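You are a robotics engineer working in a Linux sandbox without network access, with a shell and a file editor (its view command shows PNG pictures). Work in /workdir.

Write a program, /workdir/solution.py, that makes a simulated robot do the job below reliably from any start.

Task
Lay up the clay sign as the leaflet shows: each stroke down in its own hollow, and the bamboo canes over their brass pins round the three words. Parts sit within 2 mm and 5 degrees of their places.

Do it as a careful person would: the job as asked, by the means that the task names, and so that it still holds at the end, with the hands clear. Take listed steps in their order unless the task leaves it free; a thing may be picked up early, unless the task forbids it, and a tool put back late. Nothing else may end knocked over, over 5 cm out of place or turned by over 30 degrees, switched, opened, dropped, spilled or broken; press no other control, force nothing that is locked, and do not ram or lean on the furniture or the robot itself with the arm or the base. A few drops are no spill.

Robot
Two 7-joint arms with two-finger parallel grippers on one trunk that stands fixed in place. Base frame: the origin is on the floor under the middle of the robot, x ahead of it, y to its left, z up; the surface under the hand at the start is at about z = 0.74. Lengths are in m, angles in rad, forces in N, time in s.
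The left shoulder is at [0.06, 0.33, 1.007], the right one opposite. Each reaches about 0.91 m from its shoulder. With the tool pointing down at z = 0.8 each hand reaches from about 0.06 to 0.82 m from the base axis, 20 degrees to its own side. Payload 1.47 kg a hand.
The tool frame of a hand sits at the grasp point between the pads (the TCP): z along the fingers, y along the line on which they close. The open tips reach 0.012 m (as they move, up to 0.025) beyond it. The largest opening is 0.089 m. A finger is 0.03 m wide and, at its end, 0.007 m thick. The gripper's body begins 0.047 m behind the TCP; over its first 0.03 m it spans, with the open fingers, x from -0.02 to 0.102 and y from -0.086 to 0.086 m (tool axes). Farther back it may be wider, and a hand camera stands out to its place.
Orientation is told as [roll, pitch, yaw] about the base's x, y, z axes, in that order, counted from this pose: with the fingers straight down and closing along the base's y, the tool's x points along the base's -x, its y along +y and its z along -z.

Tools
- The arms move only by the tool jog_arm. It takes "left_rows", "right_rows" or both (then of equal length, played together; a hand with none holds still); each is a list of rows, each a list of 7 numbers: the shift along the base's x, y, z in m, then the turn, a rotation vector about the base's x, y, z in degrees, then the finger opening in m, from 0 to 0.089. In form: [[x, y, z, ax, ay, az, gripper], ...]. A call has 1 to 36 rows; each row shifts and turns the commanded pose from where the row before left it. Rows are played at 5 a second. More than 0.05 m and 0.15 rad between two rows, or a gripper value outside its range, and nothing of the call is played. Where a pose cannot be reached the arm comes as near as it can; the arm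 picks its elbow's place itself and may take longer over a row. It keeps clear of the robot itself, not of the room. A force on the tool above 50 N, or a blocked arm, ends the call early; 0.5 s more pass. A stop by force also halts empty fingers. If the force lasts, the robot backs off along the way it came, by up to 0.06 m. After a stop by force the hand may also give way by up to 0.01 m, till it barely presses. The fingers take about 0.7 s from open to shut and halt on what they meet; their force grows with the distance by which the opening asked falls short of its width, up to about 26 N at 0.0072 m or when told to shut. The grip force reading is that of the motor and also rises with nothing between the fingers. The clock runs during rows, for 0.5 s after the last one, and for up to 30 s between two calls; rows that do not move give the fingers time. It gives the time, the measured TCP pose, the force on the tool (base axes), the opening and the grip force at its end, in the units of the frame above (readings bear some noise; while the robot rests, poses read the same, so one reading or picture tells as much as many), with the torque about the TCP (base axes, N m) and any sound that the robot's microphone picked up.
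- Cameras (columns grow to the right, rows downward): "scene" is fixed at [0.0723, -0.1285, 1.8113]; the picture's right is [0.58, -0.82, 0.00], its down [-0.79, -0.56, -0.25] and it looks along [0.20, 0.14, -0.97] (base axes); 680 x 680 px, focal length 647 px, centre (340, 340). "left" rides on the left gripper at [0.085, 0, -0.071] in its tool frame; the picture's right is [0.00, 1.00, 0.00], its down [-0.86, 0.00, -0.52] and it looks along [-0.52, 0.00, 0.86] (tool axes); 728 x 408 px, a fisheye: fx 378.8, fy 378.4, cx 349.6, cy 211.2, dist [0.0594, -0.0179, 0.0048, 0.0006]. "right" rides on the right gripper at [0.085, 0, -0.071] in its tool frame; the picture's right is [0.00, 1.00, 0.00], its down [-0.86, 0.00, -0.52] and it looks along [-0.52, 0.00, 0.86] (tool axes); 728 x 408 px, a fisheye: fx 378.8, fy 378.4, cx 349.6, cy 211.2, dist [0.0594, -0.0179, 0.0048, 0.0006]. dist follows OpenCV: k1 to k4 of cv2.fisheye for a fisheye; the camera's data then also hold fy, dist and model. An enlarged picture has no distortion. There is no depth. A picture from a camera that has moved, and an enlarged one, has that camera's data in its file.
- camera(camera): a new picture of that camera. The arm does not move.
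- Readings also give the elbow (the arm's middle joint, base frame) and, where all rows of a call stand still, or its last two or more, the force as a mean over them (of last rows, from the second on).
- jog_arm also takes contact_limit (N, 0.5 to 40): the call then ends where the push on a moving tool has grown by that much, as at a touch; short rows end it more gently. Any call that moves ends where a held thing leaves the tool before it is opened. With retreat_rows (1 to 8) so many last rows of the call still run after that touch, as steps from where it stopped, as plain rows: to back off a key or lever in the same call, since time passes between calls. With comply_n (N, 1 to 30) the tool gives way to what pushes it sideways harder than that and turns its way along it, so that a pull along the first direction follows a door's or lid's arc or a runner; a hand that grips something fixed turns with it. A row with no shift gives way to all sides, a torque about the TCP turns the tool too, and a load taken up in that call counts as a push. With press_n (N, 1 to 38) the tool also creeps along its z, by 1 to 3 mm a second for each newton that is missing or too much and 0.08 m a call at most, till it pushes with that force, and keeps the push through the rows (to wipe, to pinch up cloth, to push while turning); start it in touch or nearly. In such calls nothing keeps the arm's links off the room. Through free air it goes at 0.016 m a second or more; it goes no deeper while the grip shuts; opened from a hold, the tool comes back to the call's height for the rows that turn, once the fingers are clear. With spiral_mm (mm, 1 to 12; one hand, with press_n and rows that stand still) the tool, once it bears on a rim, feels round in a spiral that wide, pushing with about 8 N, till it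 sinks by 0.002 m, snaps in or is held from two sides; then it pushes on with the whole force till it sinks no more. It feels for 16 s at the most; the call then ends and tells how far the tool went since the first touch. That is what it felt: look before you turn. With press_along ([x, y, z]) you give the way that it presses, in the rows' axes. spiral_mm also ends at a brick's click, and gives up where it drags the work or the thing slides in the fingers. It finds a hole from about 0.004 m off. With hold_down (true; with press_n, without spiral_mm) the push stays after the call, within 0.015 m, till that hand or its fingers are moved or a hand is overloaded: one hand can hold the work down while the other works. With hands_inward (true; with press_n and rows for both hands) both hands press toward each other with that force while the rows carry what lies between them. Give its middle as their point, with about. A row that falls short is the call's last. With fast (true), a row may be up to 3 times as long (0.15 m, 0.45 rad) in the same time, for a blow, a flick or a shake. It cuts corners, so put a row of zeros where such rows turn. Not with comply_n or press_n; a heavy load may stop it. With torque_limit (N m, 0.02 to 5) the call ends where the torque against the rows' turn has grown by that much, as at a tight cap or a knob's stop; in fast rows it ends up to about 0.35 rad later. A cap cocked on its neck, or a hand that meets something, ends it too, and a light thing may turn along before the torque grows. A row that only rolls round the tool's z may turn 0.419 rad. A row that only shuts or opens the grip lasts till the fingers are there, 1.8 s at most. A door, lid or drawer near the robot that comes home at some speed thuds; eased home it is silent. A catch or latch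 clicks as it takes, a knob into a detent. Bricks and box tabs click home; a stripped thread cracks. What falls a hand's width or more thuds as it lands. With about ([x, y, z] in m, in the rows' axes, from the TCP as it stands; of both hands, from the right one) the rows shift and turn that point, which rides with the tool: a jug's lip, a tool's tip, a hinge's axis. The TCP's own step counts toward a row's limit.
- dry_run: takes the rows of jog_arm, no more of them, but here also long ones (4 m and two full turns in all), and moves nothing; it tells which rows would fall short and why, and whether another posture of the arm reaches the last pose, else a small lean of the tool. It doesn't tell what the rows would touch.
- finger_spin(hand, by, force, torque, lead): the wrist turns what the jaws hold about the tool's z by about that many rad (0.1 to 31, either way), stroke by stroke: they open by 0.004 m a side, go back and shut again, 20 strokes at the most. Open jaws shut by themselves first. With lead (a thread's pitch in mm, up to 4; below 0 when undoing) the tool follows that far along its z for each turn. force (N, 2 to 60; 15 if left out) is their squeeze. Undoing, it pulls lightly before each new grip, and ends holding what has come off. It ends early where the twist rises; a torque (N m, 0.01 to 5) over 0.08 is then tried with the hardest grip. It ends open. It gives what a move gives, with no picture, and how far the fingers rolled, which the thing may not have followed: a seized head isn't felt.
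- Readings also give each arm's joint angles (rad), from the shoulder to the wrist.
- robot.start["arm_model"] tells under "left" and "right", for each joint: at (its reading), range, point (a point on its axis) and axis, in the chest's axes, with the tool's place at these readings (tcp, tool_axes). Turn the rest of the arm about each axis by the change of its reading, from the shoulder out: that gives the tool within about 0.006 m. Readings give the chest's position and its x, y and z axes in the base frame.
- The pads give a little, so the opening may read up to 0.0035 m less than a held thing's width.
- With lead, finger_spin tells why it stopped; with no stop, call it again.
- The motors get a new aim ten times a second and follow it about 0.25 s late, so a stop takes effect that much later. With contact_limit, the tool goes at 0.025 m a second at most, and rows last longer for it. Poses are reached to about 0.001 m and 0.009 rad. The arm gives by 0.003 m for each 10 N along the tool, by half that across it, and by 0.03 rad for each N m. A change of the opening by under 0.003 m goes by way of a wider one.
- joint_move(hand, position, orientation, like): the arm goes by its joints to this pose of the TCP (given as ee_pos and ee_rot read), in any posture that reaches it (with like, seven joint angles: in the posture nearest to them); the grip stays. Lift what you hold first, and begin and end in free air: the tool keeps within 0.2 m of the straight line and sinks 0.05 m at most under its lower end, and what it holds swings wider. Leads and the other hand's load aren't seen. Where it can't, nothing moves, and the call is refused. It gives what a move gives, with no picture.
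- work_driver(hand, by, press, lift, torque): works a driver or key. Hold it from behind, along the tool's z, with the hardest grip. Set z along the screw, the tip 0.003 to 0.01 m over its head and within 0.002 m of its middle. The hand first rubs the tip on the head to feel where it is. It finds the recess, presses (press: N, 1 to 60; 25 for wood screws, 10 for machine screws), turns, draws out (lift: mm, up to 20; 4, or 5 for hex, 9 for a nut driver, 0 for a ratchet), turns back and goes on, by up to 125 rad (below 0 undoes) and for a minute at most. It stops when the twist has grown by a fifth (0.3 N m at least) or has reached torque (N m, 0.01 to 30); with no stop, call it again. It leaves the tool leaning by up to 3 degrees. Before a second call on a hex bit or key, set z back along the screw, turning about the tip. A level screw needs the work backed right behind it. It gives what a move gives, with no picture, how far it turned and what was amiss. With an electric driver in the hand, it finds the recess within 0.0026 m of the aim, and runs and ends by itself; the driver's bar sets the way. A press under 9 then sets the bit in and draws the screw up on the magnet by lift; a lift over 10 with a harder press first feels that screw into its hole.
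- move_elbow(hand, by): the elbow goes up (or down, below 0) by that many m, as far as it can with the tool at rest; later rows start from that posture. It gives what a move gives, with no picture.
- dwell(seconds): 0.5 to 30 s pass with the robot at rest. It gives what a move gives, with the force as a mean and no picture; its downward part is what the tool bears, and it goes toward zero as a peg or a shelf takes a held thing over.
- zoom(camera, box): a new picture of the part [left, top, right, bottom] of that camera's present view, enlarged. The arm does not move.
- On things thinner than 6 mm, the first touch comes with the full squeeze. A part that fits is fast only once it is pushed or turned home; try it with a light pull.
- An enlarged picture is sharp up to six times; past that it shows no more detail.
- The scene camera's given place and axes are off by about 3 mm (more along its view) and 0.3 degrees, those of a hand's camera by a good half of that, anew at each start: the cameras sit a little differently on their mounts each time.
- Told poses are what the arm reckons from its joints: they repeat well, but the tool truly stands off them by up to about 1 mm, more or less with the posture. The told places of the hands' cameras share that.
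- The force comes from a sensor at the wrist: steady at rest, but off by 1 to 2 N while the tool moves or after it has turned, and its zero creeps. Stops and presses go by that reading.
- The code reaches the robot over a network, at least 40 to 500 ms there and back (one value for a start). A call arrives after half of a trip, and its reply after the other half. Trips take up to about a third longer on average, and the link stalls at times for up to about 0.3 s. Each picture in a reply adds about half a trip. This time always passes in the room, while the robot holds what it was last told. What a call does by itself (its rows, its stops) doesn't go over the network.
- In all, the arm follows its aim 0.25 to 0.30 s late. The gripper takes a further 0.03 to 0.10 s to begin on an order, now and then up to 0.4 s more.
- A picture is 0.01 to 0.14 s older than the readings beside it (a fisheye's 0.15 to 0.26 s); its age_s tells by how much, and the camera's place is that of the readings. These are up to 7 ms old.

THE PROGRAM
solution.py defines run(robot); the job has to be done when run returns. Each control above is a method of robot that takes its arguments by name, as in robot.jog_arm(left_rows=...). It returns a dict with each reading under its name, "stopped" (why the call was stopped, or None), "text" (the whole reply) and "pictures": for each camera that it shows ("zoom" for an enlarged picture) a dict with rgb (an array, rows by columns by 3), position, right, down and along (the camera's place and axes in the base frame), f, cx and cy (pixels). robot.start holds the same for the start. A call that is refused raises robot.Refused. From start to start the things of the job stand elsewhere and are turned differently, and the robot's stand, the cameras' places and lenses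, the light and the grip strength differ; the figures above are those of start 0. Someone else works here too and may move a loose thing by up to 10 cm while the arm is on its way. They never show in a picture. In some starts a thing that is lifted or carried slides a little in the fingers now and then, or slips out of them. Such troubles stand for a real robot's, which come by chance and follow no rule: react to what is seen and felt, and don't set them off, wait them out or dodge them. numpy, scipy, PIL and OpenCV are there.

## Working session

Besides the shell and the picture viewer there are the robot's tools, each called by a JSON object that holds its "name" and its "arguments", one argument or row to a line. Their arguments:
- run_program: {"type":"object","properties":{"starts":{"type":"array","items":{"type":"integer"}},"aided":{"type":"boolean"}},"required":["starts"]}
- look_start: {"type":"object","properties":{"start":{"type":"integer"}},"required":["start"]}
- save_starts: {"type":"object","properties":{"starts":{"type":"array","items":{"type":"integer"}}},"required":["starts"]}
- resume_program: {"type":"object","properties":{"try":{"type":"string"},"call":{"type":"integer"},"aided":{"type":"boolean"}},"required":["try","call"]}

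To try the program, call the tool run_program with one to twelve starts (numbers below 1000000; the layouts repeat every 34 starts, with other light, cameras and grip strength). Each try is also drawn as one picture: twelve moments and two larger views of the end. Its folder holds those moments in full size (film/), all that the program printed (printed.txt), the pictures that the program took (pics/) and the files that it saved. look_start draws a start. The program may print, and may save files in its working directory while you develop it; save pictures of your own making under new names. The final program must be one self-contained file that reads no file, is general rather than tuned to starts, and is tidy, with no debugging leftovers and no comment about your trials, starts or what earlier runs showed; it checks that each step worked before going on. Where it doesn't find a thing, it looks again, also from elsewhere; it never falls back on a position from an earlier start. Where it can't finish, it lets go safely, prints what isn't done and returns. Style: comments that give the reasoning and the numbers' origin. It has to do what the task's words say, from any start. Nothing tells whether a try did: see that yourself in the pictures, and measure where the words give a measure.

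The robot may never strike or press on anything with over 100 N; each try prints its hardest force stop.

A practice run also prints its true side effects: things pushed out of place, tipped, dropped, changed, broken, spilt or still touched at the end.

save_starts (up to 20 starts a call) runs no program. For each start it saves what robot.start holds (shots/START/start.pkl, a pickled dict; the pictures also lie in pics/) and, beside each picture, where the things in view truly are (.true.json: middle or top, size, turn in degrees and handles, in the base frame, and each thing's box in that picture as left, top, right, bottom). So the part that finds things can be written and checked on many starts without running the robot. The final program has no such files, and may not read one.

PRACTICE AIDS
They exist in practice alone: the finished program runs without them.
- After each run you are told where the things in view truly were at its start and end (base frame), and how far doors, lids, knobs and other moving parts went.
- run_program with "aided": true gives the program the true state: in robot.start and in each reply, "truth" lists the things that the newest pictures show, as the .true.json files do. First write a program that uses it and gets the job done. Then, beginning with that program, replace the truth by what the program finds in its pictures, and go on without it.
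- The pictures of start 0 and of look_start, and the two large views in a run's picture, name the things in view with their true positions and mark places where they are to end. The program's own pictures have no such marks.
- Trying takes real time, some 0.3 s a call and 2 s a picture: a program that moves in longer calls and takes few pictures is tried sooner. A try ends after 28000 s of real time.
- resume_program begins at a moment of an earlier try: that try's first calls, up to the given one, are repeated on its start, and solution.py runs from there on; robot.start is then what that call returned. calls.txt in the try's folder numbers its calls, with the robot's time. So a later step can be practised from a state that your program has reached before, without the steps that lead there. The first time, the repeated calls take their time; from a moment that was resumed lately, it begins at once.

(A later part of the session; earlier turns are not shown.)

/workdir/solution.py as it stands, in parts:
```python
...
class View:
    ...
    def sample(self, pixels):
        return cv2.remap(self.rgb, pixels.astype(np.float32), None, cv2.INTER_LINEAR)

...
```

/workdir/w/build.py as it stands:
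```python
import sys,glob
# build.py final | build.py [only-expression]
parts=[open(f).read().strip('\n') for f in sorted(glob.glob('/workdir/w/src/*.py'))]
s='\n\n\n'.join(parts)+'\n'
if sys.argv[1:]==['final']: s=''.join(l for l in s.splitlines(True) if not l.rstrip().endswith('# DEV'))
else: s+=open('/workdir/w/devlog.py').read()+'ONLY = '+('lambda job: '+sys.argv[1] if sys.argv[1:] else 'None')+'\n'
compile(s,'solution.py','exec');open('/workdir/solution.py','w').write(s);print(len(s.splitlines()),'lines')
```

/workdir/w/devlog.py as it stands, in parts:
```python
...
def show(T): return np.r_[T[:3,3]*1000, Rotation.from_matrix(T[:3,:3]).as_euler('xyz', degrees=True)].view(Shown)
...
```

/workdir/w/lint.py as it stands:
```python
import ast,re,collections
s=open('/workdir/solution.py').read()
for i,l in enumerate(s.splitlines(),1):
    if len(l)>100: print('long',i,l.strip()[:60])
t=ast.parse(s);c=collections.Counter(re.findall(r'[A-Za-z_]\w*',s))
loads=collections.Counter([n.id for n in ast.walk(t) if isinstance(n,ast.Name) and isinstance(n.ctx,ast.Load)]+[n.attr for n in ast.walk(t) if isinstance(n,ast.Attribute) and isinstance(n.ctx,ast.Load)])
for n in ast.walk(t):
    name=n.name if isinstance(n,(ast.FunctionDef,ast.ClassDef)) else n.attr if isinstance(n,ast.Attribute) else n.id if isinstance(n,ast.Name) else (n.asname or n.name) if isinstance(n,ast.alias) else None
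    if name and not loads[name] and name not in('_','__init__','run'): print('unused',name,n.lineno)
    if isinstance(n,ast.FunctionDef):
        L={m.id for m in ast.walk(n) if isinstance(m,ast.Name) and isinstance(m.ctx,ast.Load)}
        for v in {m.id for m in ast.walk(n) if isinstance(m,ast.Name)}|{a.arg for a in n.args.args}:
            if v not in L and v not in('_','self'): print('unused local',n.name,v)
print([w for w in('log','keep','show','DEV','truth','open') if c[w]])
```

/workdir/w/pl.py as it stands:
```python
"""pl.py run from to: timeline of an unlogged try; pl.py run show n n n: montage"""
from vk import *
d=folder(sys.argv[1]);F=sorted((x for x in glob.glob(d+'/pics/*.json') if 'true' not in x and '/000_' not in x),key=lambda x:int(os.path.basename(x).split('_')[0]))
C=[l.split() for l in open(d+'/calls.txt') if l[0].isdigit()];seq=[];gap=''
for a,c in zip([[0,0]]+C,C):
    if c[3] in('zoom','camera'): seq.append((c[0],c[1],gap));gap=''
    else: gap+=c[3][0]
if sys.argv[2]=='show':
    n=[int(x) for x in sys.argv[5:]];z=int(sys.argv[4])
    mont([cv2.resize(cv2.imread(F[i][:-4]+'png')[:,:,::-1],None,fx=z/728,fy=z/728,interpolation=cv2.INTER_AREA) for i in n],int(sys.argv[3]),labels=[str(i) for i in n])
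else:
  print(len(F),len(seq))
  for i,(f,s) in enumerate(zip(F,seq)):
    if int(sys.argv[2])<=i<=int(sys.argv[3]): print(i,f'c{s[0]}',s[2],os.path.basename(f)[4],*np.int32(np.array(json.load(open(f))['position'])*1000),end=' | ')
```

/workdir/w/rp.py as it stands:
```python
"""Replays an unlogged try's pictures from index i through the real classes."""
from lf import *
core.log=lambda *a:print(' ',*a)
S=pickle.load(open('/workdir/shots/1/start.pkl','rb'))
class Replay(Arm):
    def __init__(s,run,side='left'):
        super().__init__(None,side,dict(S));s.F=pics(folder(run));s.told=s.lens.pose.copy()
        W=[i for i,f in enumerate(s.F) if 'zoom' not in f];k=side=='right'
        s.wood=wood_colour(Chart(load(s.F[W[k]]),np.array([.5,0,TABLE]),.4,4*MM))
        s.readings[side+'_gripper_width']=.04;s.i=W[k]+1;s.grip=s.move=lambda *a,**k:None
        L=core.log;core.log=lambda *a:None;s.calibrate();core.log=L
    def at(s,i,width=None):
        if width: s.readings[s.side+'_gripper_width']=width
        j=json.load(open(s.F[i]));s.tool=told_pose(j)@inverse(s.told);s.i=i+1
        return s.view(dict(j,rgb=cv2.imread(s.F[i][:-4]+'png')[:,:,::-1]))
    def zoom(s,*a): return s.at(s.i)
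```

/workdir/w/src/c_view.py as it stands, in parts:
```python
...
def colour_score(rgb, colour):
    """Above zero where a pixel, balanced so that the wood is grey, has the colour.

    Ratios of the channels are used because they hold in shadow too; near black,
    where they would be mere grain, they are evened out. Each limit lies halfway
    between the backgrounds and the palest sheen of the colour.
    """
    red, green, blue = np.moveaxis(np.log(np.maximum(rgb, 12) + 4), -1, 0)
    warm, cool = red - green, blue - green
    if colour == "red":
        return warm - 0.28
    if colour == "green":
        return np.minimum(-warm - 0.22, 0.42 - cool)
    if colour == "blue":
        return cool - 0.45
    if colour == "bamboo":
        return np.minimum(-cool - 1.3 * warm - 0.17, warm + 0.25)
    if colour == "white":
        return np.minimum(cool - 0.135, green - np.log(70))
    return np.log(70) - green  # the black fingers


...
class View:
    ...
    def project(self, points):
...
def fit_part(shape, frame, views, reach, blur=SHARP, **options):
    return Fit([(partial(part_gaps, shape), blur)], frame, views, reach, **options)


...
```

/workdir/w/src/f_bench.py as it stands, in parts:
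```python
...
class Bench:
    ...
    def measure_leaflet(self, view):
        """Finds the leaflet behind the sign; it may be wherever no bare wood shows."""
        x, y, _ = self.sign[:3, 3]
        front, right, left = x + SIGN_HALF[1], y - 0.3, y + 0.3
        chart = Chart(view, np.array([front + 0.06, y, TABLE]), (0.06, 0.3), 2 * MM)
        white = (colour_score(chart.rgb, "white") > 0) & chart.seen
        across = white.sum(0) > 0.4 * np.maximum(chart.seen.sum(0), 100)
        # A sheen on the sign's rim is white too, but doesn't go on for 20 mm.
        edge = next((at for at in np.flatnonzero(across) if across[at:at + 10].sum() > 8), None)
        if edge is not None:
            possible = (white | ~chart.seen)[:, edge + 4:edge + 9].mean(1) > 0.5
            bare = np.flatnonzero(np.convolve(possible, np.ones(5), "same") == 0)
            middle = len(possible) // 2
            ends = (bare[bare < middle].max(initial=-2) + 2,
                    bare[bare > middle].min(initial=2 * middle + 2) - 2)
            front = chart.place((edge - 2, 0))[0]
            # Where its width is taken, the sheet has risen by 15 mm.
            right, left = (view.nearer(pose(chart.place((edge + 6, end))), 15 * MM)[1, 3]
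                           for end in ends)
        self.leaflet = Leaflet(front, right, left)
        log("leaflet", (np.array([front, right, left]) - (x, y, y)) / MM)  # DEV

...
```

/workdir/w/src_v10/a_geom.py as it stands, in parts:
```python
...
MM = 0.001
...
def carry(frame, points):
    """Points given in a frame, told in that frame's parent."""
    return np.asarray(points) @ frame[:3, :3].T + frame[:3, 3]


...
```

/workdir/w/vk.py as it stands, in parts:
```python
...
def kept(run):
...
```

```bash
cd /workdir/w; export OMP_NUM_THREADS=1 OPENBLAS_NUM_THREADS=1; cat > t98.py <<'E'
from rp import *
import inspect as I
new=core.colour_score;ns=dict(vars(core));exec(I.getsource(new).replace('np.maximum(rgb, 12)','rgb'),ns);old=ns['colour_score']
K=[k for k in kept('49.499983') if k['tag']=='seated' and k['n']==22]
for f in (old,new):
    core.colour_score=f
    print(*[str(((fit_part(k['shape'],k['prior'],k['get'](),3*MM,spread=((3*MM,3*MM,0),(0,0,3*MM/k['shape'].radius))).pose-k['prior'])[:2,3]/MM).round(1)) for k in K])
v=K[0]['get']()[0];print(v.eye,show(K[0]['prior']))
im=np.uint8(np.clip(v.rgb,0,255));im=cv2.resize(im,None,fx=2,fy=2,interpolation=cv2.INTER_CUBIC)
P=np.vstack([v.project(carry(k['prior'],k['shape'].points)) for k in K])*2;lo=np.maximum(P.min(0)-30,0).astype(int);hi=(P.max(0)+30).astype(int)
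cv2.imwrite('m.png',im[lo[1]:hi[1],lo[0]:hi[0],::-1])
E
python t98.py
```

```text
[ 0.9 -1.4] [-0.2 -0.8] [ 0.7 -1. ] [1.1 0.4] [ 1.6 -0.1] [0.4 0.6] [ 0.6 -0.4] [1.1 0.7] [1.5 1.5] [0.2 1.5] [0.6 1.1] [ 0.2 -0.2] [-0.1 -0.5] [-0.1  0.2] [0. 1.] [-0.2 -0.5] [-0.2 -0.5]
[ 0.9 -1.4] [-0.2 -0.8] [ 0.7 -1. ] [1.1 0.4] [ 1.6 -0.1] [0.4 0.6] [ 0.6 -0.4] [1.1 0.7] [1.5 1.5] [0.2 1.5] [0.6 1.1] [ 0.2 -0.2] [-0.1 -0.5] [-0.1  0.2] [0. 1.] [-0.2 -0.5] [-0.2 -0.5]
[0.58 0.16 1.03] [455.56 302.91 761.86   0.     0.   -90.05]
```

View /workdir/w/m.png

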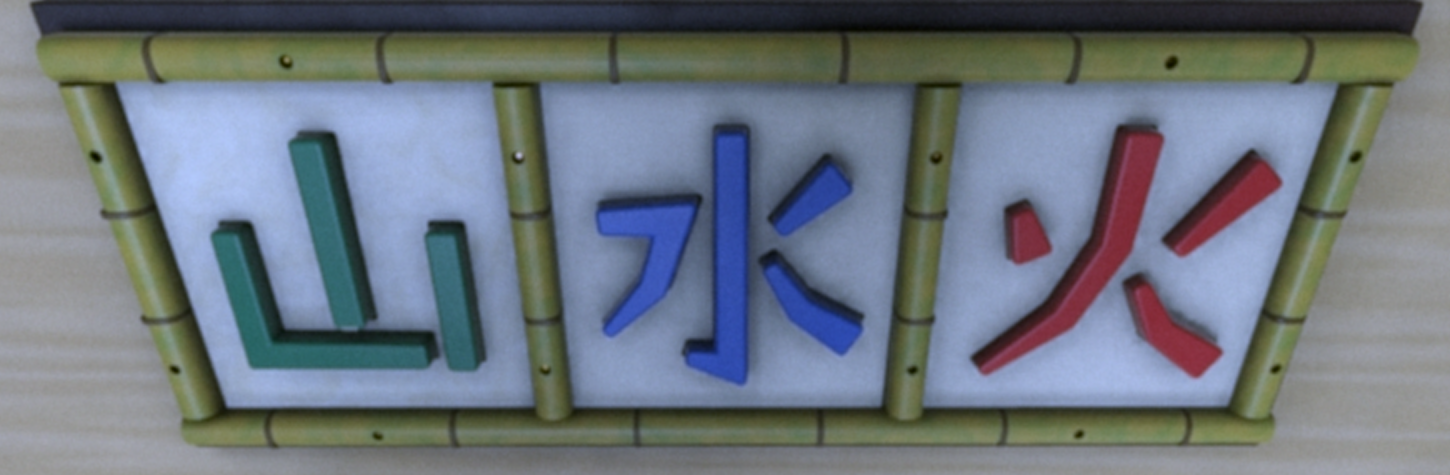

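```bash
cd /workdir/w; python build.py final; python lint.py; cp -r src src_v11; cp ../solution.py solution_v11.py; diff solution_v10.py solution_v11.py | grep -c '^[<>]'; python -c "
import random
for s in (2712,2812): print(random.Random(s).sample(range(50000,999999),12))"
```

```text
2104 lines
['log', 'keep', 'show']
45
[979350, 341763, 974840, 331317, 358790, 202602, 119033, 446191, 541512, 666332, 251357, 553016]
[724725, 171431, 788501, 161342, 503186, 540702, 464665, 96720, 742513, 532886, 462301, 121290]
```

{"name": "run_program", "arguments": {
  "starts": [979350,341763,974840,331317,358790,202602,119033,446191,541512,666332,251357,553016]
}}

```text
start 979350: the program ran to its end; ended at 694 s after 441 calls; force stops 0; side effects: none; picture: runs/050_start979350/film.png
truly, at the start (base frame, m): three-square sign middle [0.675, 0.01, 0.756], turned -90.0 degrees; long straight green stroke middle [0.68, 0.413, 0.752], turned -1.0 degrees; angled green stroke middle [0.458, 0.277, 0.753], turned -90.0 degrees; short straight green stroke middle [0.63, 0.315, 0.753], turned -138.0 degrees; hooked blue stroke middle [0.547, -0.249, 0.753], turned -14.0 degrees; angled blue stroke middle [0.573, 0.375, 0.753], turned 2.0 degrees; short blue stroke middle [0.496, -0.379, 0.753], turned 12.0 degrees; curved blue stroke middle [0.49, 0.404, 0.753], turned 36.0 degrees; drop red stroke middle [0.417, -0.141, 0.747], turned -119.0 degrees; short red stroke middle [0.787, 0.343, 0.751], turned 151.0 degrees; long curved red stroke middle [0.611, -0.393, 0.753], turned 106.0 degrees; curved red stroke middle [0.674, -0.261, 0.753], turned -69.0 degrees; short bamboo cane middle [0.547, 0.27, 0.753], turned -145.0 degrees; short bamboo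 cane middle [0.56, 0.01, 0.753], turned -90.0 degrees; short bamboo cane middle [0.56, -0.135, 0.753], turned -90.0 degrees; short bamboo cane middle [0.457, -0.305, 0.753], turned -90.0 degrees
truly, at the end (base frame, m): three-square sign middle [0.676, 0.01, 0.756], turned -90.0 degrees; long straight green stroke middle [0.686, 0.136, 0.76], turned -90.0 degrees; angled green stroke middle [0.664, 0.143, 0.76], turned -90.0 degrees; short straight green stroke middle [0.664, 0.101, 0.76], turned -90.0 degrees; hooked blue stroke middle [0.674, 0.015, 0.76], turned -90.0 degrees; angled blue stroke middle [0.674, 0.036, 0.76], turned -91.0 degrees; short blue stroke middle [0.697, -0.016, 0.76], turned -90.0 degrees; curved blue stroke middle [0.661, -0.018, 0.76], turned -91.0 degrees; drop red stroke middle [0.686, -0.087, 0.76], turned -90.0 degrees; short red stroke middle [0.695, -0.146, 0.76], turned -90.0 degrees; long curved red stroke middle [0.677, -0.097, 0.76], turned -90.0 degrees; curved red stroke middle [0.653, -0.14, 0.76], turned -90.0 degrees; short bamboo cane middle [0.676, 0.199, 0.76], turned 180.0 degrees; short bamboo cane middle [0.675, 0.073, 0.76], turned 0.0 degrees; short bamboo cane middle [0.675, -0.052, 0.76], turned -180.0 degrees; short bamboo cane middle [0.675, -0.178, 0.76], turned 0.0 degrees
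The sign is laid up.

start 341763: the program ran to its end; ended at 863 s after 462 calls; force stops 0; side effects: none; picture: runs/050_start341763/film.png
truly, at the start (base frame, m): three-square sign middle [0.575, 0.11, 0.756], turned -90.0 degrees; long straight green stroke middle [0.556, 0.485, 0.753], turned -81.0 degrees; angled green stroke middle [0.538, 0.369, 0.753], turned 47.0 degrees; short straight green stroke middle [0.624, 0.417, 0.753], turned 95.0 degrees; hooked blue stroke middle [0.426, -0.297, 0.752], turned -74.0 degrees; angled blue stroke middle [0.393, 0.476, 0.753], turned -97.0 degrees; short blue stroke middle [0.402, -0.193, 0.753], turned 48.0 degrees; curved blue stroke middle [0.741, 0.39, 0.747], turned 66.0 degrees; drop red stroke middle [0.491, -0.216, 0.753], turned 95.0 degrees; short red stroke middle [0.389, 0.411, 0.753], turned -6.0 degrees; long curved red stroke middle [0.63, -0.169, 0.753], turned -125.0 degrees; curved red stroke middle [0.608, -0.307, 0.749], turned 38.0 degrees; short bamboo cane middle [0.321, 0.24, 0.746], turned 93.0 degrees; short bamboo cane middle [0.473, 0.269, 0.753], turned -96.0 degrees; short bamboo cane middle [0.46, -0.035, 0.753], turned -90.0 degrees; short bamboo cane middle [0.381, -0.146, 0.753], turned 176.0 degrees
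truly, at the end (base frame, m): three-square sign middle [0.578, 0.109, 0.756], turned -90.0 degrees; long straight green stroke middle [0.587, 0.236, 0.76], turned -90.0 degrees; angled green stroke middle [0.565, 0.243, 0.76], turned -90.0 degrees; short straight green stroke middle [0.565, 0.201, 0.76], turned 90.0 degrees; hooked blue stroke middle [0.577, 0.115, 0.76], turned -90.0 degrees; angled blue stroke middle [0.576, 0.135, 0.76], turned -90.0 degrees; short blue stroke middle [0.6, 0.084, 0.76], turned -90.0 degrees; curved blue stroke middle [0.564, 0.081, 0.76], turned -89.0 degrees; drop red stroke middle [0.589, 0.013, 0.76], turned -90.0 degrees; short red stroke middle [0.598, -0.047, 0.76], turned -90.0 degrees; long curved red stroke middle [0.579, 0.001, 0.76], turned -90.0 degrees; curved red stroke middle [0.555, -0.042, 0.76], turned -90.0 degrees; short bamboo cane middle [0.578, -0.079, 0.76], turned 0.0 degrees; short bamboo cane middle [0.577, 0.299, 0.76], turned -180.0 degrees; short bamboo cane middle [0.578, 0.173, 0.76], turned 0.0 degrees; short bamboo cane middle [0.578, 0.046, 0.76], turned -180.0 degrees
The sign is laid up.

start 974840: the program ran to its end; ended at 713 s after 412 calls; force stops 0; side effects: none; picture: runs/050_start974840/film.png
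truly, at the start (base frame, m): three-square sign middle [0.475, 0.11, 0.756], turned -90.0 degrees; long straight green stroke middle [0.627, 0.397, 0.747], turned -73.0 degrees; angled green stroke middle [0.606, 0.47, 0.75], turned -147.0 degrees; short straight green stroke middle [0.328, 0.415, 0.753], turned -106.0 degrees; hooked blue stroke middle [0.36, -0.166, 0.754], turned -94.0 degrees; angled blue stroke middle [0.404, 0.505, 0.754], turned -8.0 degrees; short blue stroke middle [0.394, -0.314, 0.747], turned -99.0 degrees; curved blue stroke middle [0.547, 0.39, 0.753], turned 133.0 degrees; drop red stroke middle [0.256, -0.215, 0.754], turned -31.0 degrees; short red stroke middle [0.25, 0.504, 0.753], turned 16.0 degrees; long curved red stroke middle [0.53, -0.169, 0.754], turned -125.0 degrees; curved red stroke middle [0.341, -0.315, 0.748], turned 30.0 degrees; short bamboo cane middle [0.36, 0.255, 0.753], turned -90.0 degrees; short bamboo cane middle [0.36, 0.11, 0.753], turned -90.0 degrees; short bamboo cane middle [0.288, -0.166, 0.754], turned 91.0 degrees; short bamboo cane middle [0.436, -0.246, 0.754], turned -166.0 degrees
truly, at the end (base frame, m): three-square sign middle [0.476, 0.11, 0.756], turned -90.0 degrees; long straight green stroke middle [0.486, 0.236, 0.76], turned -90.0 degrees; angled green stroke middle [0.464, 0.243, 0.76], turned -90.0 degrees; short straight green stroke middle [0.464, 0.201, 0.76], turned -90.0 degrees; hooked blue stroke middle [0.475, 0.115, 0.76], turned -90.0 degrees; angled blue stroke middle [0.473, 0.135, 0.76], turned -90.0 degrees; short blue stroke middle [0.498, 0.084, 0.76], turned -89.0 degrees; curved blue stroke middle [0.462, 0.081, 0.76], turned -89.0 degrees; drop red stroke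 middle [0.486, 0.013, 0.76], turned -90.0 degrees; short red stroke middle [0.495, -0.046, 0.76], turned -90.0 degrees; long curved red stroke middle [0.477, 0.002, 0.76], turned -90.0 degrees; curved red stroke middle [0.452, -0.042, 0.76], turned -90.0 degrees; short bamboo cane middle [0.476, 0.299, 0.76], turned 180.0 degrees; short bamboo cane middle [0.476, 0.173, 0.76], turned 0.0 degrees; short bamboo cane middle [0.476, 0.047, 0.76], turned 180.0 degrees; short bamboo cane middle [0.475, -0.079, 0.76], turned -180.0 degrees
The sign is laid up.

start 331317: the program ran to its end; ended at 800 s after 470 calls; force stops 0; side effects: none; picture: runs/050_start331317/film.png
truly, at the start (base frame, m): three-square sign middle [0.475, 0.16, 0.756], turned -90.0 degrees; long straight green stroke middle [0.473, 0.458, 0.753], turned -163.0 degrees; angled green stroke middle [0.455, 0.574, 0.751], turned 88.0 degrees; short straight green stroke middle [0.617, 0.448, 0.747], turned -130.0 degrees; hooked blue stroke middle [0.412, -0.113, 0.754], turned 129.0 degrees; angled blue stroke middle [0.354, 0.41, 0.753], turned -159.0 degrees; short blue stroke middle [0.511, -0.202, 0.754], turned -102.0 degrees; curved blue stroke middle [0.631, 0.552, 0.747], turned 172.0 degrees; drop red stroke middle [0.364, -0.257, 0.744], turned -151.0 degrees; short red stroke middle [0.344, 0.516, 0.753], turned -102.0 degrees; long curved red stroke middle [0.444, -0.231, 0.754], turned -4.0 degrees; curved red stroke middle [0.357, -0.199, 0.754], turned -95.0 degrees; short bamboo cane middle [0.36, 0.305, 0.753], turned -90.0 degrees; short bamboo cane middle [0.36, 0.16, 0.753], turned -90.0 degrees; short bamboo cane middle [0.36, 0.015, 0.753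], turned -90.0 degrees; short bamboo cane middle [0.256, -0.112, 0.753], turned 124.0 degrees
truly, at the end (base frame, m): three-square sign middle [0.476, 0.159, 0.756], turned -90.0 degrees; long straight green stroke middle [0.486, 0.285, 0.76], turned -90.0 degrees; angled green stroke middle [0.464, 0.293, 0.76], turned -90.0 degrees; short straight green stroke middle [0.464, 0.251, 0.76], turned 90.0 degrees; hooked blue stroke middle [0.475, 0.164, 0.76], turned -90.0 degrees; angled blue stroke middle [0.474, 0.185, 0.76], turned -90.0 degrees; short blue stroke middle [0.498, 0.133, 0.76], turned -90.0 degrees; curved blue stroke middle [0.462, 0.131, 0.76], turned -89.0 degrees; drop red stroke middle [0.486, 0.062, 0.76], turned -90.0 degrees; short red stroke middle [0.495, 0.002, 0.76], turned -90.0 degrees; long curved red stroke middle [0.478, 0.051, 0.76], turned -90.0 degrees; curved red stroke middle [0.453, 0.007, 0.76], turned -91.0 degrees; short bamboo cane middle [0.476, 0.347, 0.76], turned 0.0 degrees; short bamboo cane middle [0.476, 0.222, 0.76], turned 0.0 degrees; short bamboo cane middle [0.476, 0.096, 0.76], turned 0.0 degrees; short bamboo cane middle [0.476, -0.029, 0.76], turned -180.0 degrees
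drop red stroke: it doesn't seem to lie right; looking again
drop red stroke: something is in the fingers' way; looking again
drop red stroke: something is in the fingers' way; looking again
drop red stroke: something is in the fingers' way; looking again
The sign is laid up.

start 358790: the program ran to its end; ended at 790 s after 449 calls; force stops 0; side effects: none; picture: runs/050_start358790/film.png
truly, at the start (base frame, m): three-square sign middle [0.525, 0.16, 0.756], turned -90.0 degrees; long straight green stroke middle [0.622, 0.421, 0.753], turned 98.0 degrees; angled green stroke middle [0.515, 0.474, 0.753], turned 172.0 degrees; short straight green stroke middle [0.788, 0.444, 0.747], turned 108.0 degrees; hooked blue stroke middle [0.46, -0.148, 0.754], turned 114.0 degrees; angled blue stroke middle [0.416, 0.543, 0.753], turned 91.0 degrees; short blue stroke middle [0.423, -0.255, 0.745], turned -173.0 degrees; curved blue stroke middle [0.605, 0.484, 0.753], turned 53.0 degrees; drop red stroke middle [0.507, -0.239, 0.754], turned -172.0 degrees; short red stroke middle [0.315, 0.448, 0.753], turned 31.0 degrees; long curved red stroke middle [0.58, -0.119, 0.754], turned -124.0 degrees; curved red stroke middle [0.299, -0.258, 0.751], turned 143.0 degrees; short bamboo cane middle [0.362, 0.44, 0.753], turned -93.0 degrees; short bamboo cane middle [0.41, 0.16, 0.753], turned -90.0 degrees; short bamboo cane middle [0.41, 0.015, 0.753], turned -90.0 degrees; short bamboo cane middle [0.35, -0.225, 0.754], turned 92.0 degrees
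truly, at the end (base frame, m): three-square sign middle [0.526, 0.159, 0.756], turned -90.0 degrees; long straight green stroke middle [0.535, 0.285, 0.76], turned 90.0 degrees; angled green stroke middle [0.514, 0.292, 0.76], turned -90.0 degrees; short straight green stroke middle [0.514, 0.25, 0.76], turned -90.0 degrees; hooked blue stroke middle [0.525, 0.164, 0.76], turned -90.0 degrees; angled blue stroke middle [0.524, 0.185, 0.76], turned -90.0 degrees; short blue stroke middle [0.548, 0.132, 0.76], turned -89.0 degrees; curved blue stroke middle [0.512, 0.13, 0.76], turned -90.0 degrees; drop red stroke middle [0.536, 0.062, 0.76], turned -89.0 degrees; short red stroke middle [0.545, 0.002, 0.76], turned -91.0 degrees; long curved red stroke middle [0.527, 0.051, 0.76], turned -90.0 degrees; curved red stroke middle [0.502, 0.007, 0.76], turned -90.0 degrees; short bamboo cane middle [0.526, 0.348, 0.76], turned 180.0 degrees; short bamboo cane middle [0.526, 0.222, 0.76], turned 0.0 degrees; short bamboo cane middle [0.526, 0.096, 0.76], turned 0.0 degrees; short bamboo cane middle [0.525, -0.03, 0.761], turned 0.0 degrees
short cane: it slipped out of the fingers; looking again
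The sign is laid up.

start 202602: the program ran to its end; ended at 899 s after 471 calls; force stops 0; side effects: none; picture: runs/050_start202602/film.png
truly, at the start (base frame, m): three-square sign middle [0.575, 0.11, 0.756], turned -90.0 degrees; long straight green stroke middle [0.575, 0.45, 0.753], turned -164.0 degrees; angled green stroke middle [0.55, 0.357, 0.753], turned -171.0 degrees; short straight green stroke middle [0.658, 0.382, 0.753], turned 26.0 degrees; hooked blue stroke middle [0.47, -0.218, 0.753], turned -116.0 degrees; angled blue stroke middle [0.463, 0.455, 0.753], turned -33.0 degrees; short blue stroke middle [0.412, -0.113, 0.753], turned -83.0 degrees; curved blue stroke middle [0.761, 0.467, 0.747], turned 165.0 degrees; drop red stroke middle [0.321, -0.037, 0.747], turned -107.0 degrees; short red stroke middle [0.366, 0.387, 0.753], turned 106.0 degrees; long curved red stroke middle [0.63, -0.169, 0.753], turned -125.0 degrees; curved red stroke middle [0.537, -0.132, 0.753], turned -171.0 degrees; short bamboo cane middle [0.46, 0.255, 0.753], turned -90.0 degrees; short bamboo cane middle [0.46, 0.11, 0.753], turned -90.0 degrees; short bamboo cane middle [0.46, -0.035, 0.753], turned -90.0 degrees; short bamboo cane middle [0.357, -0.205, 0.753], turned -90.0 degrees
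truly, at the end (base frame, m): three-square sign middle [0.575, 0.109, 0.756], turned -90.0 degrees; long straight green stroke middle [0.586, 0.235, 0.76], turned 90.0 degrees; angled green stroke middle [0.564, 0.242, 0.76], turned -90.0 degrees; short straight green stroke middle [0.563, 0.201, 0.76], turned 90.0 degrees; hooked blue stroke middle [0.574, 0.114, 0.76], turned -90.0 degrees; angled blue stroke middle [0.573, 0.136, 0.76], turned -90.0 degrees; short blue stroke middle [0.597, 0.083, 0.76], turned -90.0 degrees; curved blue stroke middle [0.561, 0.081, 0.76], turned -90.0 degrees; drop red stroke middle [0.585, 0.012, 0.761], turned -90.0 degrees; short red stroke middle [0.595, -0.047, 0.761], turned -90.0 degrees; long curved red stroke middle [0.577, 0.002, 0.761], turned -90.0 degrees; curved red stroke middle [0.552, -0.042, 0.761], turned -90.0 degrees; short bamboo cane middle [0.576, 0.299, 0.76], turned -180.0 degrees; short bamboo cane middle [0.576, 0.173, 0.76], turned 0.0 degrees; short bamboo cane middle [0.575, 0.046, 0.761], turned 0.0 degrees; short bamboo cane middle [0.576, -0.079, 0.761], turned 0.0 degrees
hooked blue stroke: it isn't where it was; looking again
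drop red stroke: it doesn't seem to lie right; looking again
drop red stroke: something is in the fingers' way; looking again
long cane: it slipped out of the fingers; looking again
The sign is laid up.

start 119033: the program ran to its end; ended at 649 s after 414 calls; force stops 0; side effects: none; picture: runs/050_start119033/film.png
truly, at the start (base frame, m): three-square sign middle [0.475, 0.11, 0.756], turned -90.0 degrees; long straight green stroke middle [0.482, 0.361, 0.753], turned -95.0 degrees; angled green stroke middle [0.359, 0.372, 0.753], turned -82.0 degrees; short straight green stroke middle [0.704, 0.458, 0.747], turned -21.0 degrees; hooked blue stroke middle [0.361, -0.213, 0.753], turned -69.0 degrees; angled blue stroke middle [0.49, 0.445, 0.753], turned 25.0 degrees; short blue stroke middle [0.351, -0.132, 0.753], turned 140.0 degrees; curved blue stroke middle [0.586, 0.382, 0.751], turned 84.0 degrees; drop red stroke middle [0.356, -0.268, 0.753], turned -18.0 degrees; short red stroke middle [0.236, 0.315, 0.753], turned -131.0 degrees; long curved red stroke middle [0.468, -0.288, 0.753], turned 112.0 degrees; curved red stroke middle [0.237, -0.216, 0.753], turned 36.0 degrees; short bamboo cane middle [0.36, 0.255, 0.753], turned -90.0 degrees; short bamboo cane middle [0.36, 0.11, 0.753], turned -90.0 degrees; short bamboo cane middle [0.36, -0.035, 0.753], turned -90.0 degrees; short bamboo cane middle [0.264, -0.303, 0.752], turned -35.0 degrees
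truly, at the end (base frame, m): three-square sign middle [0.476, 0.11, 0.756], turned -90.0 degrees; long straight green stroke middle [0.485, 0.236, 0.76], turned -90.0 degrees; angled green stroke middle [0.464, 0.243, 0.76], turned -90.0 degrees; short straight green stroke middle [0.463, 0.201, 0.76], turned -90.0 degrees; hooked blue stroke middle [0.475, 0.115, 0.76], turned -90.0 degrees; angled blue stroke middle [0.474, 0.135, 0.76], turned -90.0 degrees; short blue stroke middle [0.497, 0.084, 0.76], turned -89.0 degrees; curved blue stroke middle [0.461, 0.081, 0.76], turned -90.0 degrees; drop red stroke middle [0.486, 0.013, 0.76], turned -91.0 degrees; short red stroke middle [0.495, -0.046, 0.76], turned -90.0 degrees; long curved red stroke middle [0.477, 0.002, 0.76], turned -90.0 degrees; curved red stroke middle [0.453, -0.042, 0.76], turned -90.0 degrees; short bamboo cane middle [0.475, 0.299, 0.76], turned 0.0 degrees; short bamboo cane middle [0.476, 0.173, 0.76], turned 0.0 degrees; short bamboo cane middle [0.475, 0.047, 0.76], turned 0.0 degrees; short bamboo cane middle [0.476, -0.079, 0.76], turned -180.0 degrees
short cane: it isn't where it was; looking again
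The sign is laid up.

start 446191: the program ran to its end; ended at 797 s after 467 calls; force stops 0; side effects: none; picture: runs/050_start446191/film.png
truly, at the start (base frame, m): three-square sign middle [0.675, 0.11, 0.756], turned -90.0 degrees; long straight green stroke middle [0.657, 0.401, 0.753], turned 28.0 degrees; angled green stroke middle [0.562, 0.38, 0.753], turned 151.0 degrees; short straight green stroke middle [0.752, 0.407, 0.753], turned 2.0 degrees; hooked blue stroke middle [0.571, -0.125, 0.754], turned -84.0 degrees; angled blue stroke middle [0.459, 0.423, 0.753], turned -152.0 degrees; short blue stroke middle [0.606, -0.328, 0.747], turned 136.0 degrees; curved blue stroke middle [0.736, 0.522, 0.748], turned -164.0 degrees; drop red stroke middle [0.535, -0.261, 0.754], turned 177.0 degrees; short red stroke middle [0.456, 0.351, 0.753], turned -35.0 degrees; long curved red stroke middle [0.73, -0.169, 0.754], turned -125.0 degrees; curved red stroke middle [0.605, -0.226, 0.754], turned 18.0 degrees; short bamboo cane middle [0.56, 0.255, 0.753], turned -90.0 degrees; short bamboo cane middle [0.56, 0.11, 0.753], turned -90.0 degrees; short bamboo cane middle [0.413, -0.155, 0.746], turned -82.0 degrees; short bamboo cane middle [0.459, -0.288, 0.754], turned -64.0 degrees
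truly, at the end (base frame, m): three-square sign middle [0.674, 0.11, 0.756], turned -90.0 degrees; long straight green stroke middle [0.684, 0.236, 0.76], turned -90.0 degrees; angled green stroke middle [0.662, 0.243, 0.76], turned -90.0 degrees; short straight green stroke middle [0.662, 0.201, 0.76], turned -90.0 degrees; hooked blue stroke middle [0.673, 0.114, 0.76], turned -90.0 degrees; angled blue stroke middle [0.672, 0.136, 0.76], turned -90.0 degrees; short blue stroke middle [0.696, 0.084, 0.76], turned -90.0 degrees; curved blue stroke middle [0.659, 0.081, 0.76], turned -90.0 degrees; drop red stroke middle [0.685, 0.013, 0.76], turned -89.0 degrees; short red stroke middle [0.693, -0.047, 0.761], turned -89.0 degrees; long curved red stroke middle [0.676, 0.002, 0.76], turned -90.0 degrees; curved red stroke middle [0.651, -0.042, 0.761], turned -90.0 degrees; short bamboo cane middle [0.674, 0.298, 0.76], turned -180.0 degrees; short bamboo cane middle [0.675, 0.173, 0.76], turned 0.0 degrees; short bamboo cane middle [0.674, 0.047, 0.76], turned 0.0 degrees; short bamboo cane middle [0.674, -0.08, 0.761], turned -180.0 degrees
The sign is laid up.

start 541512: the program ran to its end; ended at 796 s after 420 calls; force stops 0; side effects: none; picture: runs/050_start541512/film.png
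truly, at the start (base frame, m): three-square sign middle [0.475, 0.16, 0.756], turned -90.0 degrees; long straight green stroke middle [0.421, 0.459, 0.753], turned 46.0 degrees; angled green stroke middle [0.656, 0.545, 0.747], turned -34.0 degrees; short straight green stroke middle [0.368, 0.554, 0.753], turned 9.0 degrees; hooked blue stroke middle [0.352, -0.237, 0.753], turned 24.0 degrees; angled blue stroke middle [0.337, 0.481, 0.753], turned -107.0 degrees; short blue stroke middle [0.335, -0.096, 0.753], turned 58.0 degrees; curved blue stroke middle [0.487, 0.49, 0.753], turned -86.0 degrees; drop red stroke middle [0.515, -0.079, 0.753], turned 1.0 degrees; short red stroke middle [0.257, 0.469, 0.753], turned -10.0 degrees; long curved red stroke middle [0.435, -0.133, 0.753], turned -8.0 degrees; curved red stroke middle [0.423, -0.231, 0.753], turned -79.0 degrees; short bamboo cane middle [0.231, 0.248, 0.752], turned 107.0 degrees; short bamboo cane middle [0.36, 0.16, 0.753], turned -90.0 degrees; short bamboo cane middle [0.36, 0.015, 0.753], turned -90.0 degrees; short bamboo cane middle [0.256, -0.215, 0.753], turned -125.0 degrees
truly, at the end (base frame, m): three-square sign middle [0.477, 0.16, 0.756], turned -90.0 degrees; long straight green stroke middle [0.487, 0.286, 0.76], turned -89.0 degrees; angled green stroke middle [0.465, 0.293, 0.76], turned -90.0 degrees; short straight green stroke middle [0.464, 0.251, 0.76], turned -90.0 degrees; hooked blue stroke middle [0.476, 0.165, 0.76], turned -90.0 degrees; angled blue stroke middle [0.475, 0.186, 0.76], turned -90.0 degrees; short blue stroke middle [0.499, 0.134, 0.76], turned -89.0 degrees; curved blue stroke middle [0.463, 0.132, 0.76], turned -89.0 degrees; drop red stroke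 middle [0.488, 0.063, 0.76], turned -90.0 degrees; short red stroke middle [0.497, 0.004, 0.76], turned -90.0 degrees; long curved red stroke middle [0.479, 0.053, 0.76], turned -90.0 degrees; curved red stroke middle [0.455, 0.009, 0.76], turned -89.0 degrees; short bamboo cane middle [0.477, 0.098, 0.76], turned -180.0 degrees; short bamboo cane middle [0.476, 0.35, 0.76], turned 0.0 degrees; short bamboo cane middle [0.477, 0.224, 0.76], turned 0.0 degrees; short bamboo cane middle [0.478, -0.028, 0.76], turned -180.0 degrees
The sign is laid up.

start 666332: the program ran to its end; ended at 676 s after 407 calls; force stops 0; side effects: none; picture: runs/050_start666332/film.png
truly, at the start (base frame, m): three-square sign middle [0.475, 0.11, 0.756], turned -90.0 degrees; long straight green stroke middle [0.321, 0.448, 0.753], turned -16.0 degrees; angled green stroke middle [0.594, 0.472, 0.75], turned -37.0 degrees; short straight green stroke middle [0.639, 0.384, 0.747], turned 139.0 degrees; hooked blue stroke middle [0.36, -0.166, 0.753], turned -94.0 degrees; angled blue stroke middle [0.426, 0.37, 0.753], turned 22.0 degrees; short blue stroke middle [0.468, -0.27, 0.753], turned 13.0 degrees; curved blue stroke middle [0.515, 0.42, 0.753], turned 108.0 degrees; drop red stroke middle [0.265, -0.252, 0.753], turned 124.0 degrees; short red stroke middle [0.395, 0.478, 0.753], turned 106.0 degrees; long curved red stroke middle [0.388, -0.241, 0.753], turned 41.0 degrees; curved red stroke middle [0.282, -0.309, 0.747], turned -112.0 degrees; short bamboo cane middle [0.36, 0.255, 0.753], turned -90.0 degrees; short bamboo cane middle [0.36, 0.11, 0.753], turned -90.0 degrees; short bamboo cane middle [0.36, -0.035, 0.753], turned -90.0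 degrees; short bamboo cane middle [0.262, -0.166, 0.753], turned 130.0 degrees
truly, at the end (base frame, m): three-square sign middle [0.476, 0.11, 0.756], turned -90.0 degrees; long straight green stroke middle [0.485, 0.236, 0.76], turned -90.0 degrees; angled green stroke middle [0.464, 0.243, 0.76], turned -90.0 degrees; short straight green stroke middle [0.463, 0.201, 0.76], turned 90.0 degrees; hooked blue stroke middle [0.475, 0.115, 0.76], turned -90.0 degrees; angled blue stroke middle [0.474, 0.136, 0.76], turned -90.0 degrees; short blue stroke middle [0.499, 0.084, 0.76], turned -89.0 degrees; curved blue stroke middle [0.462, 0.081, 0.76], turned -90.0 degrees; drop red stroke middle [0.487, 0.013, 0.76], turned -90.0 degrees; short red stroke middle [0.496, -0.046, 0.761], turned -89.0 degrees; long curved red stroke middle [0.478, 0.002, 0.76], turned -90.0 degrees; curved red stroke middle [0.454, -0.041, 0.761], turned -90.0 degrees; short bamboo cane middle [0.475, 0.299, 0.76], turned 180.0 degrees; short bamboo cane middle [0.476, 0.173, 0.76], turned 0.0 degrees; short bamboo cane middle [0.476, 0.047, 0.76], turned 0.0 degrees; short bamboo cane middle [0.477, -0.079, 0.761], turned -180.0 degrees
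hooked blue stroke: the fingers missed it; looking again
The sign is laid up.

start 251357: the program ran to its end; ended at 786 s after 453 calls; force stops 0; side effects: none; picture: runs/050_start251357/film.png
truly, at the start (base frame, m): three-square sign middle [0.575, 0.11, 0.756], turned -90.0 degrees; long straight green stroke middle [0.556, 0.485, 0.753], turned -81.0 degrees; angled green stroke middle [0.538, 0.369, 0.753], turned 47.0 degrees; short straight green stroke middle [0.624, 0.417, 0.753], turned 95.0 degrees; hooked blue stroke middle [0.426, -0.297, 0.752], turned -73.0 degrees; angled blue stroke middle [0.393, 0.476, 0.753], turned -97.0 degrees; short blue stroke middle [0.402, -0.193, 0.753], turned 48.0 degrees; curved blue stroke middle [0.741, 0.39, 0.747], turned 66.0 degrees; drop red stroke middle [0.491, -0.216, 0.753], turned 95.0 degrees; short red stroke middle [0.389, 0.411, 0.753], turned -6.0 degrees; long curved red stroke middle [0.63, -0.169, 0.753], turned -125.0 degrees; curved red stroke middle [0.608, -0.308, 0.749], turned 39.0 degrees; short bamboo cane middle [0.321, 0.24, 0.746], turned 93.0 degrees; short bamboo cane middle [0.473, 0.269, 0.753], turned -96.0 degrees; short bamboo cane middle [0.46, -0.035, 0.753], turned -90.0 degrees; short bamboo cane middle [0.381, -0.146, 0.753], turned 176.0 degrees
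truly, at the end (base frame, m): three-square sign middle [0.575, 0.109, 0.756], turned -90.0 degrees; long straight green stroke middle [0.585, 0.236, 0.76], turned -90.0 degrees; angled green stroke middle [0.563, 0.242, 0.76], turned -90.0 degrees; short straight green stroke middle [0.563, 0.2, 0.76], turned 90.0 degrees; hooked blue stroke middle [0.575, 0.115, 0.76], turned -90.0 degrees; angled blue stroke middle [0.573, 0.135, 0.76], turned -91.0 degrees; short blue stroke middle [0.597, 0.084, 0.761], turned -90.0 degrees; curved blue stroke middle [0.561, 0.081, 0.761], turned -90.0 degrees; drop red stroke middle [0.585, 0.012, 0.761], turned -90.0 degrees; short red stroke middle [0.595, -0.047, 0.761], turned -90.0 degrees; long curved red stroke middle [0.577, 0.002, 0.761], turned -90.0 degrees; curved red stroke middle [0.553, -0.042, 0.761], turned -90.0 degrees; short bamboo cane middle [0.575, -0.079, 0.761], turned 180.0 degrees; short bamboo cane middle [0.575, 0.299, 0.76], turned 180.0 degrees; short bamboo cane middle [0.576, 0.172, 0.76], turned 0.0 degrees; short bamboo cane middle [0.575, 0.047, 0.761], turned 180.0 degrees
The sign is laid up.

start 553016: the program ran to its end; ended at 712 s after 409 calls; force stops 0; side effects: none; picture: runs/050_start553016/film.png
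truly, at the start (base frame, m): three-square sign middle [0.525, 0.11, 0.756], turned -90.0 degrees; long straight green stroke middle [0.443, 0.487, 0.753], turned 162.0 degrees; angled green stroke middle [0.467, 0.363, 0.753], turned 157.0 degrees; short straight green stroke middle [0.68, 0.428, 0.747], turned 52.0 degrees; hooked blue stroke middle [0.384, -0.155, 0.753], turned 165.0 degrees; angled blue stroke middle [0.31, 0.501, 0.753], turned 112.0 degrees; short blue stroke middle [0.501, -0.303, 0.747], turned -30.0 degrees; curved blue stroke middle [0.286, 0.342, 0.753], turned -171.0 degrees; drop red stroke middle [0.337, -0.263, 0.753], turned -106.0 degrees; short red stroke middle [0.305, 0.435, 0.753], turned -109.0 degrees; long curved red stroke middle [0.58, -0.169, 0.753], turned -125.0 degrees; curved red stroke middle [0.319, -0.138, 0.753], turned -106.0 degrees; short bamboo cane middle [0.41, 0.255, 0.753], turned -90.0 degrees; short bamboo cane middle [0.41, 0.11, 0.753], turned -90.0 degrees; short bamboo cane middle [0.411, -0.268, 0.753], turned -132.0 degrees; short bamboo cane middle [0.265, 0.071, 0.746], turned 95.0 degrees
truly, at the end (base frame, m): three-square sign middle [0.527, 0.11, 0.756], turned -90.0 degrees; long straight green stroke middle [0.538, 0.236, 0.76], turned 90.0 degrees; angled green stroke middle [0.516, 0.243, 0.76], turned -90.0 degrees; short straight green stroke middle [0.515, 0.201, 0.76], turned 90.0 degrees; hooked blue stroke middle [0.527, 0.115, 0.76], turned -90.0 degrees; angled blue stroke middle [0.526, 0.136, 0.76], turned -90.0 degrees; short blue stroke middle [0.55, 0.084, 0.761], turned -90.0 degrees; curved blue stroke middle [0.514, 0.082, 0.761], turned -89.0 degrees; drop red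 stroke middle [0.538, 0.013, 0.761], turned -89.0 degrees; short red stroke middle [0.547, -0.046, 0.761], turned -90.0 degrees; long curved red stroke middle [0.53, 0.002, 0.761], turned -90.0 degrees; curved red stroke middle [0.505, -0.042, 0.761], turned -90.0 degrees; short bamboo cane middle [0.527, 0.299, 0.76], turned 0.0 degrees; short bamboo cane middle [0.527, 0.173, 0.76], turned 0.0 degrees; short bamboo cane middle [0.528, -0.079, 0.761], turned -180.0 degrees; short bamboo cane middle [0.528, 0.047, 0.761], turned 0.0 degrees
The sign is laid up.
```

```bash
cd /workdir/w; export OMP_NUM_THREADS=1 OPENBLAS_NUM_THREADS=1; ls -la core.py ../solution.py; head -20 core.py | cut -c1-120 | head -5; python fin.py 050 | tail -2; python pl.py 50.331317 50 95; echo; python pl.py 50.202602 60 100
```

```text
-rw-r--r-- 1 agent agent 102590 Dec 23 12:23 ../solution.py
-rw-r--r-- 1 agent agent   1424 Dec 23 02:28 core.py
import glob
for f in sorted(glob.glob('/workdir/w/src/*.py')): exec(compile(open(f).read(),f,'exec'))
exec(open('/workdir/w/devlog.py').read())
np.set_printoptions(suppress=True,linewidth=200,precision=2)
from ld import load,mont
143 143
50 c140 j z 693 491 883 | 51 c146 jjjjj z 507 195 888 | 52 c150 jjj z 505 196 888 | 53 c157 jjjjjj z 421 218 902 | 54 c162 jmjj z 467 -318 884 | 55 c164 j z 549 -293 884 | 56 c166 j z 482 -297 894 | 57 c168 j z 564 -271 893 | 58 c174 jjjjj z 564 73 886 | 59 c181 jjjjjj z 490 31 902 | 60 c184 jj z 552 -98 889 | 61 c186 j z 470 -120 889 | 62 c194 jjjjjmj z 591 34 889 | 63 c201 jjjjjj z 559 -46 899 | 64 c203 j z 336 -103 889 | 65 c205 j z 415 -137 887 | 66 c211 jjjjj z 501 77 885 | 67 c218 jjjjjj z 419 102 899 | 68 c222 jmj z 440 523 890 | 69 c224 j z 403 447 890 | 70 c230 jjjjj z 569 -50 885 | 71 c237 jjjjjj z 497 -99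 899 | 72 c240 jj z 361 -351 885 | 73 c242 j z 293 -298 884 | 74 c244 j z 344 -358 886 | 75 c246 j z 279 -303 887 | 76 c254 jjjjjjj z 406 170 944 | 77 c256 j z 389 126 944 | 78 c265 jjjjjjjj z 586 87 884 | 79 c269 jjj z 587 89 884 | 80 c273 jjj z 587 89 884 | 81 c280 jjjjjj z 539 158 903 | 82 c282 j z 570 0 898 | 83 c284 j z 581 85 899 | 84 c285  z 581 85 899 | 85 c287 j z 611 30 868 | 86 c289 j z 597 115 867 | 87 c290  z 597 115 867 | 88 c295 jjjj l 648 69 1190 | 89 c296  z 648 69 1191 | 90 c299 jj z 424 98 923 | 91 c301 j z 489 150 907 | 92 c302  z 489 150 907 | 93 c304 j z 432 111 920 | 94 c306 j z 491 165 893 | 95 c307  z 491 165 893 | 
137 137
60 c172 j z 487 -168 889 | 61 c178 jjjjj z 667 21 887 | 62 c185 jjjjjj z 589 -18 901 | 63 c187 j z 731 -164 893 | 64 c189 j z 709 -247 893 | 65 c195 jjjjj z 687 -17 889 | 66 c202 jjjjjj z 654 -98 901 | 67 c204 j z 549 -228 893 | 68 c206 j z 613 -171 893 | 69 c214 jjjjjmj z 604 27 887 | 70 c221 jjjjjj z 521 52 902 | 71 c224 jj z 270 347 891 | 72 c226 j z 283 432 891 | 73 c232 jjjjj z 661 -114 886 | 74 c239 jjjjjj z 583 -147 901 | 75 c244 jjmj z 263 48 887 | 76 c246 j z 348 50 886 | 77 c250 jmj z 257 26 887 | 78 c252 j z 342 30 888 | 79 c256 jmj z 264 44 888 | 80 c258 j z 348 50 887 | 81 c269 jmjjjjjjjj z 465 171 847 | 82 c271 j z 539 125 842 | 83 c280 jjjjjjjj z 671 73 886 | 84 c284 jjj z 672 72 886 | 85 c288 jjj z 673 73 886 | 86 c292 jjj z 671 73 885 | 87 c296 jjj z 674 75 885 | 88 c303 jjjjjj z 602 122 903 | 89 c305 j z 679 -16 901 | 90 c307 j z 657 66 900 | 91 c308  z 657 66 900 | 92 c310 j z 564 98 917 | 93 c312 j z 555 13 918 | 94 c313  z 555 13 918 | 95 c318 jjjj l 450 19 1191 | 96 c319  z 450 19 1191 | 97 c321 j z 581 -45 918 | 98 c323 j z 662 -42 892 | 99 c324  z 662 -42 893 | 100 c330 jjjjj z 619 -60 888 | 
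```

View /workdir/w/m.png

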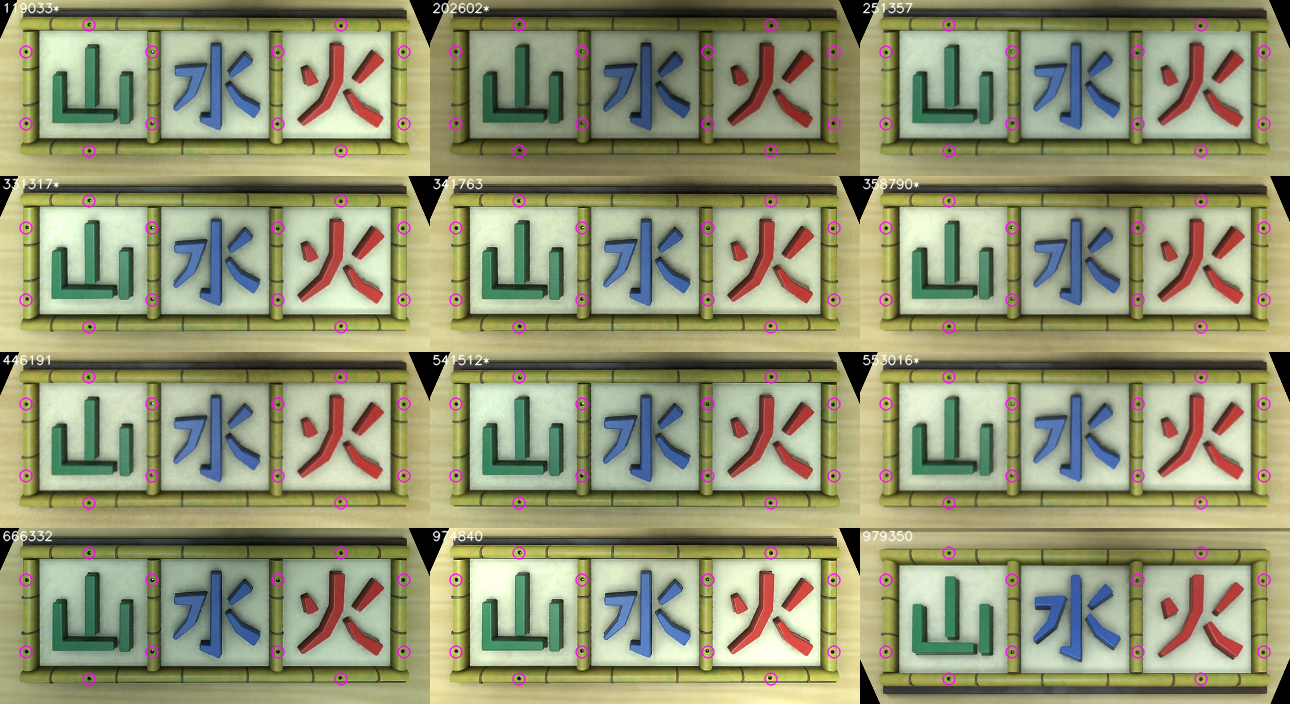

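```bash
cd /workdir/w; export OMP_NUM_THREADS=1 OPENBLAS_NUM_THREADS=1; python pl.py 50.331317 show 6 240 76 77 78 79 80 81 82 83 86 91 94 97; cp m.png m1.png; python pl.py 50.202602 show 6 240 81 82 83 84 85 86 87 88 90 93 98 100; python -c "
import cv2,numpy as np
a,b=cv2.imread('m1.png'),cv2.imread('m.png');cv2.imwrite('m.png',np.vstack([a,b]));print(a.shape,b.shape)"
```

```text
(480, 1440, 3) (480, 1440, 3)
```

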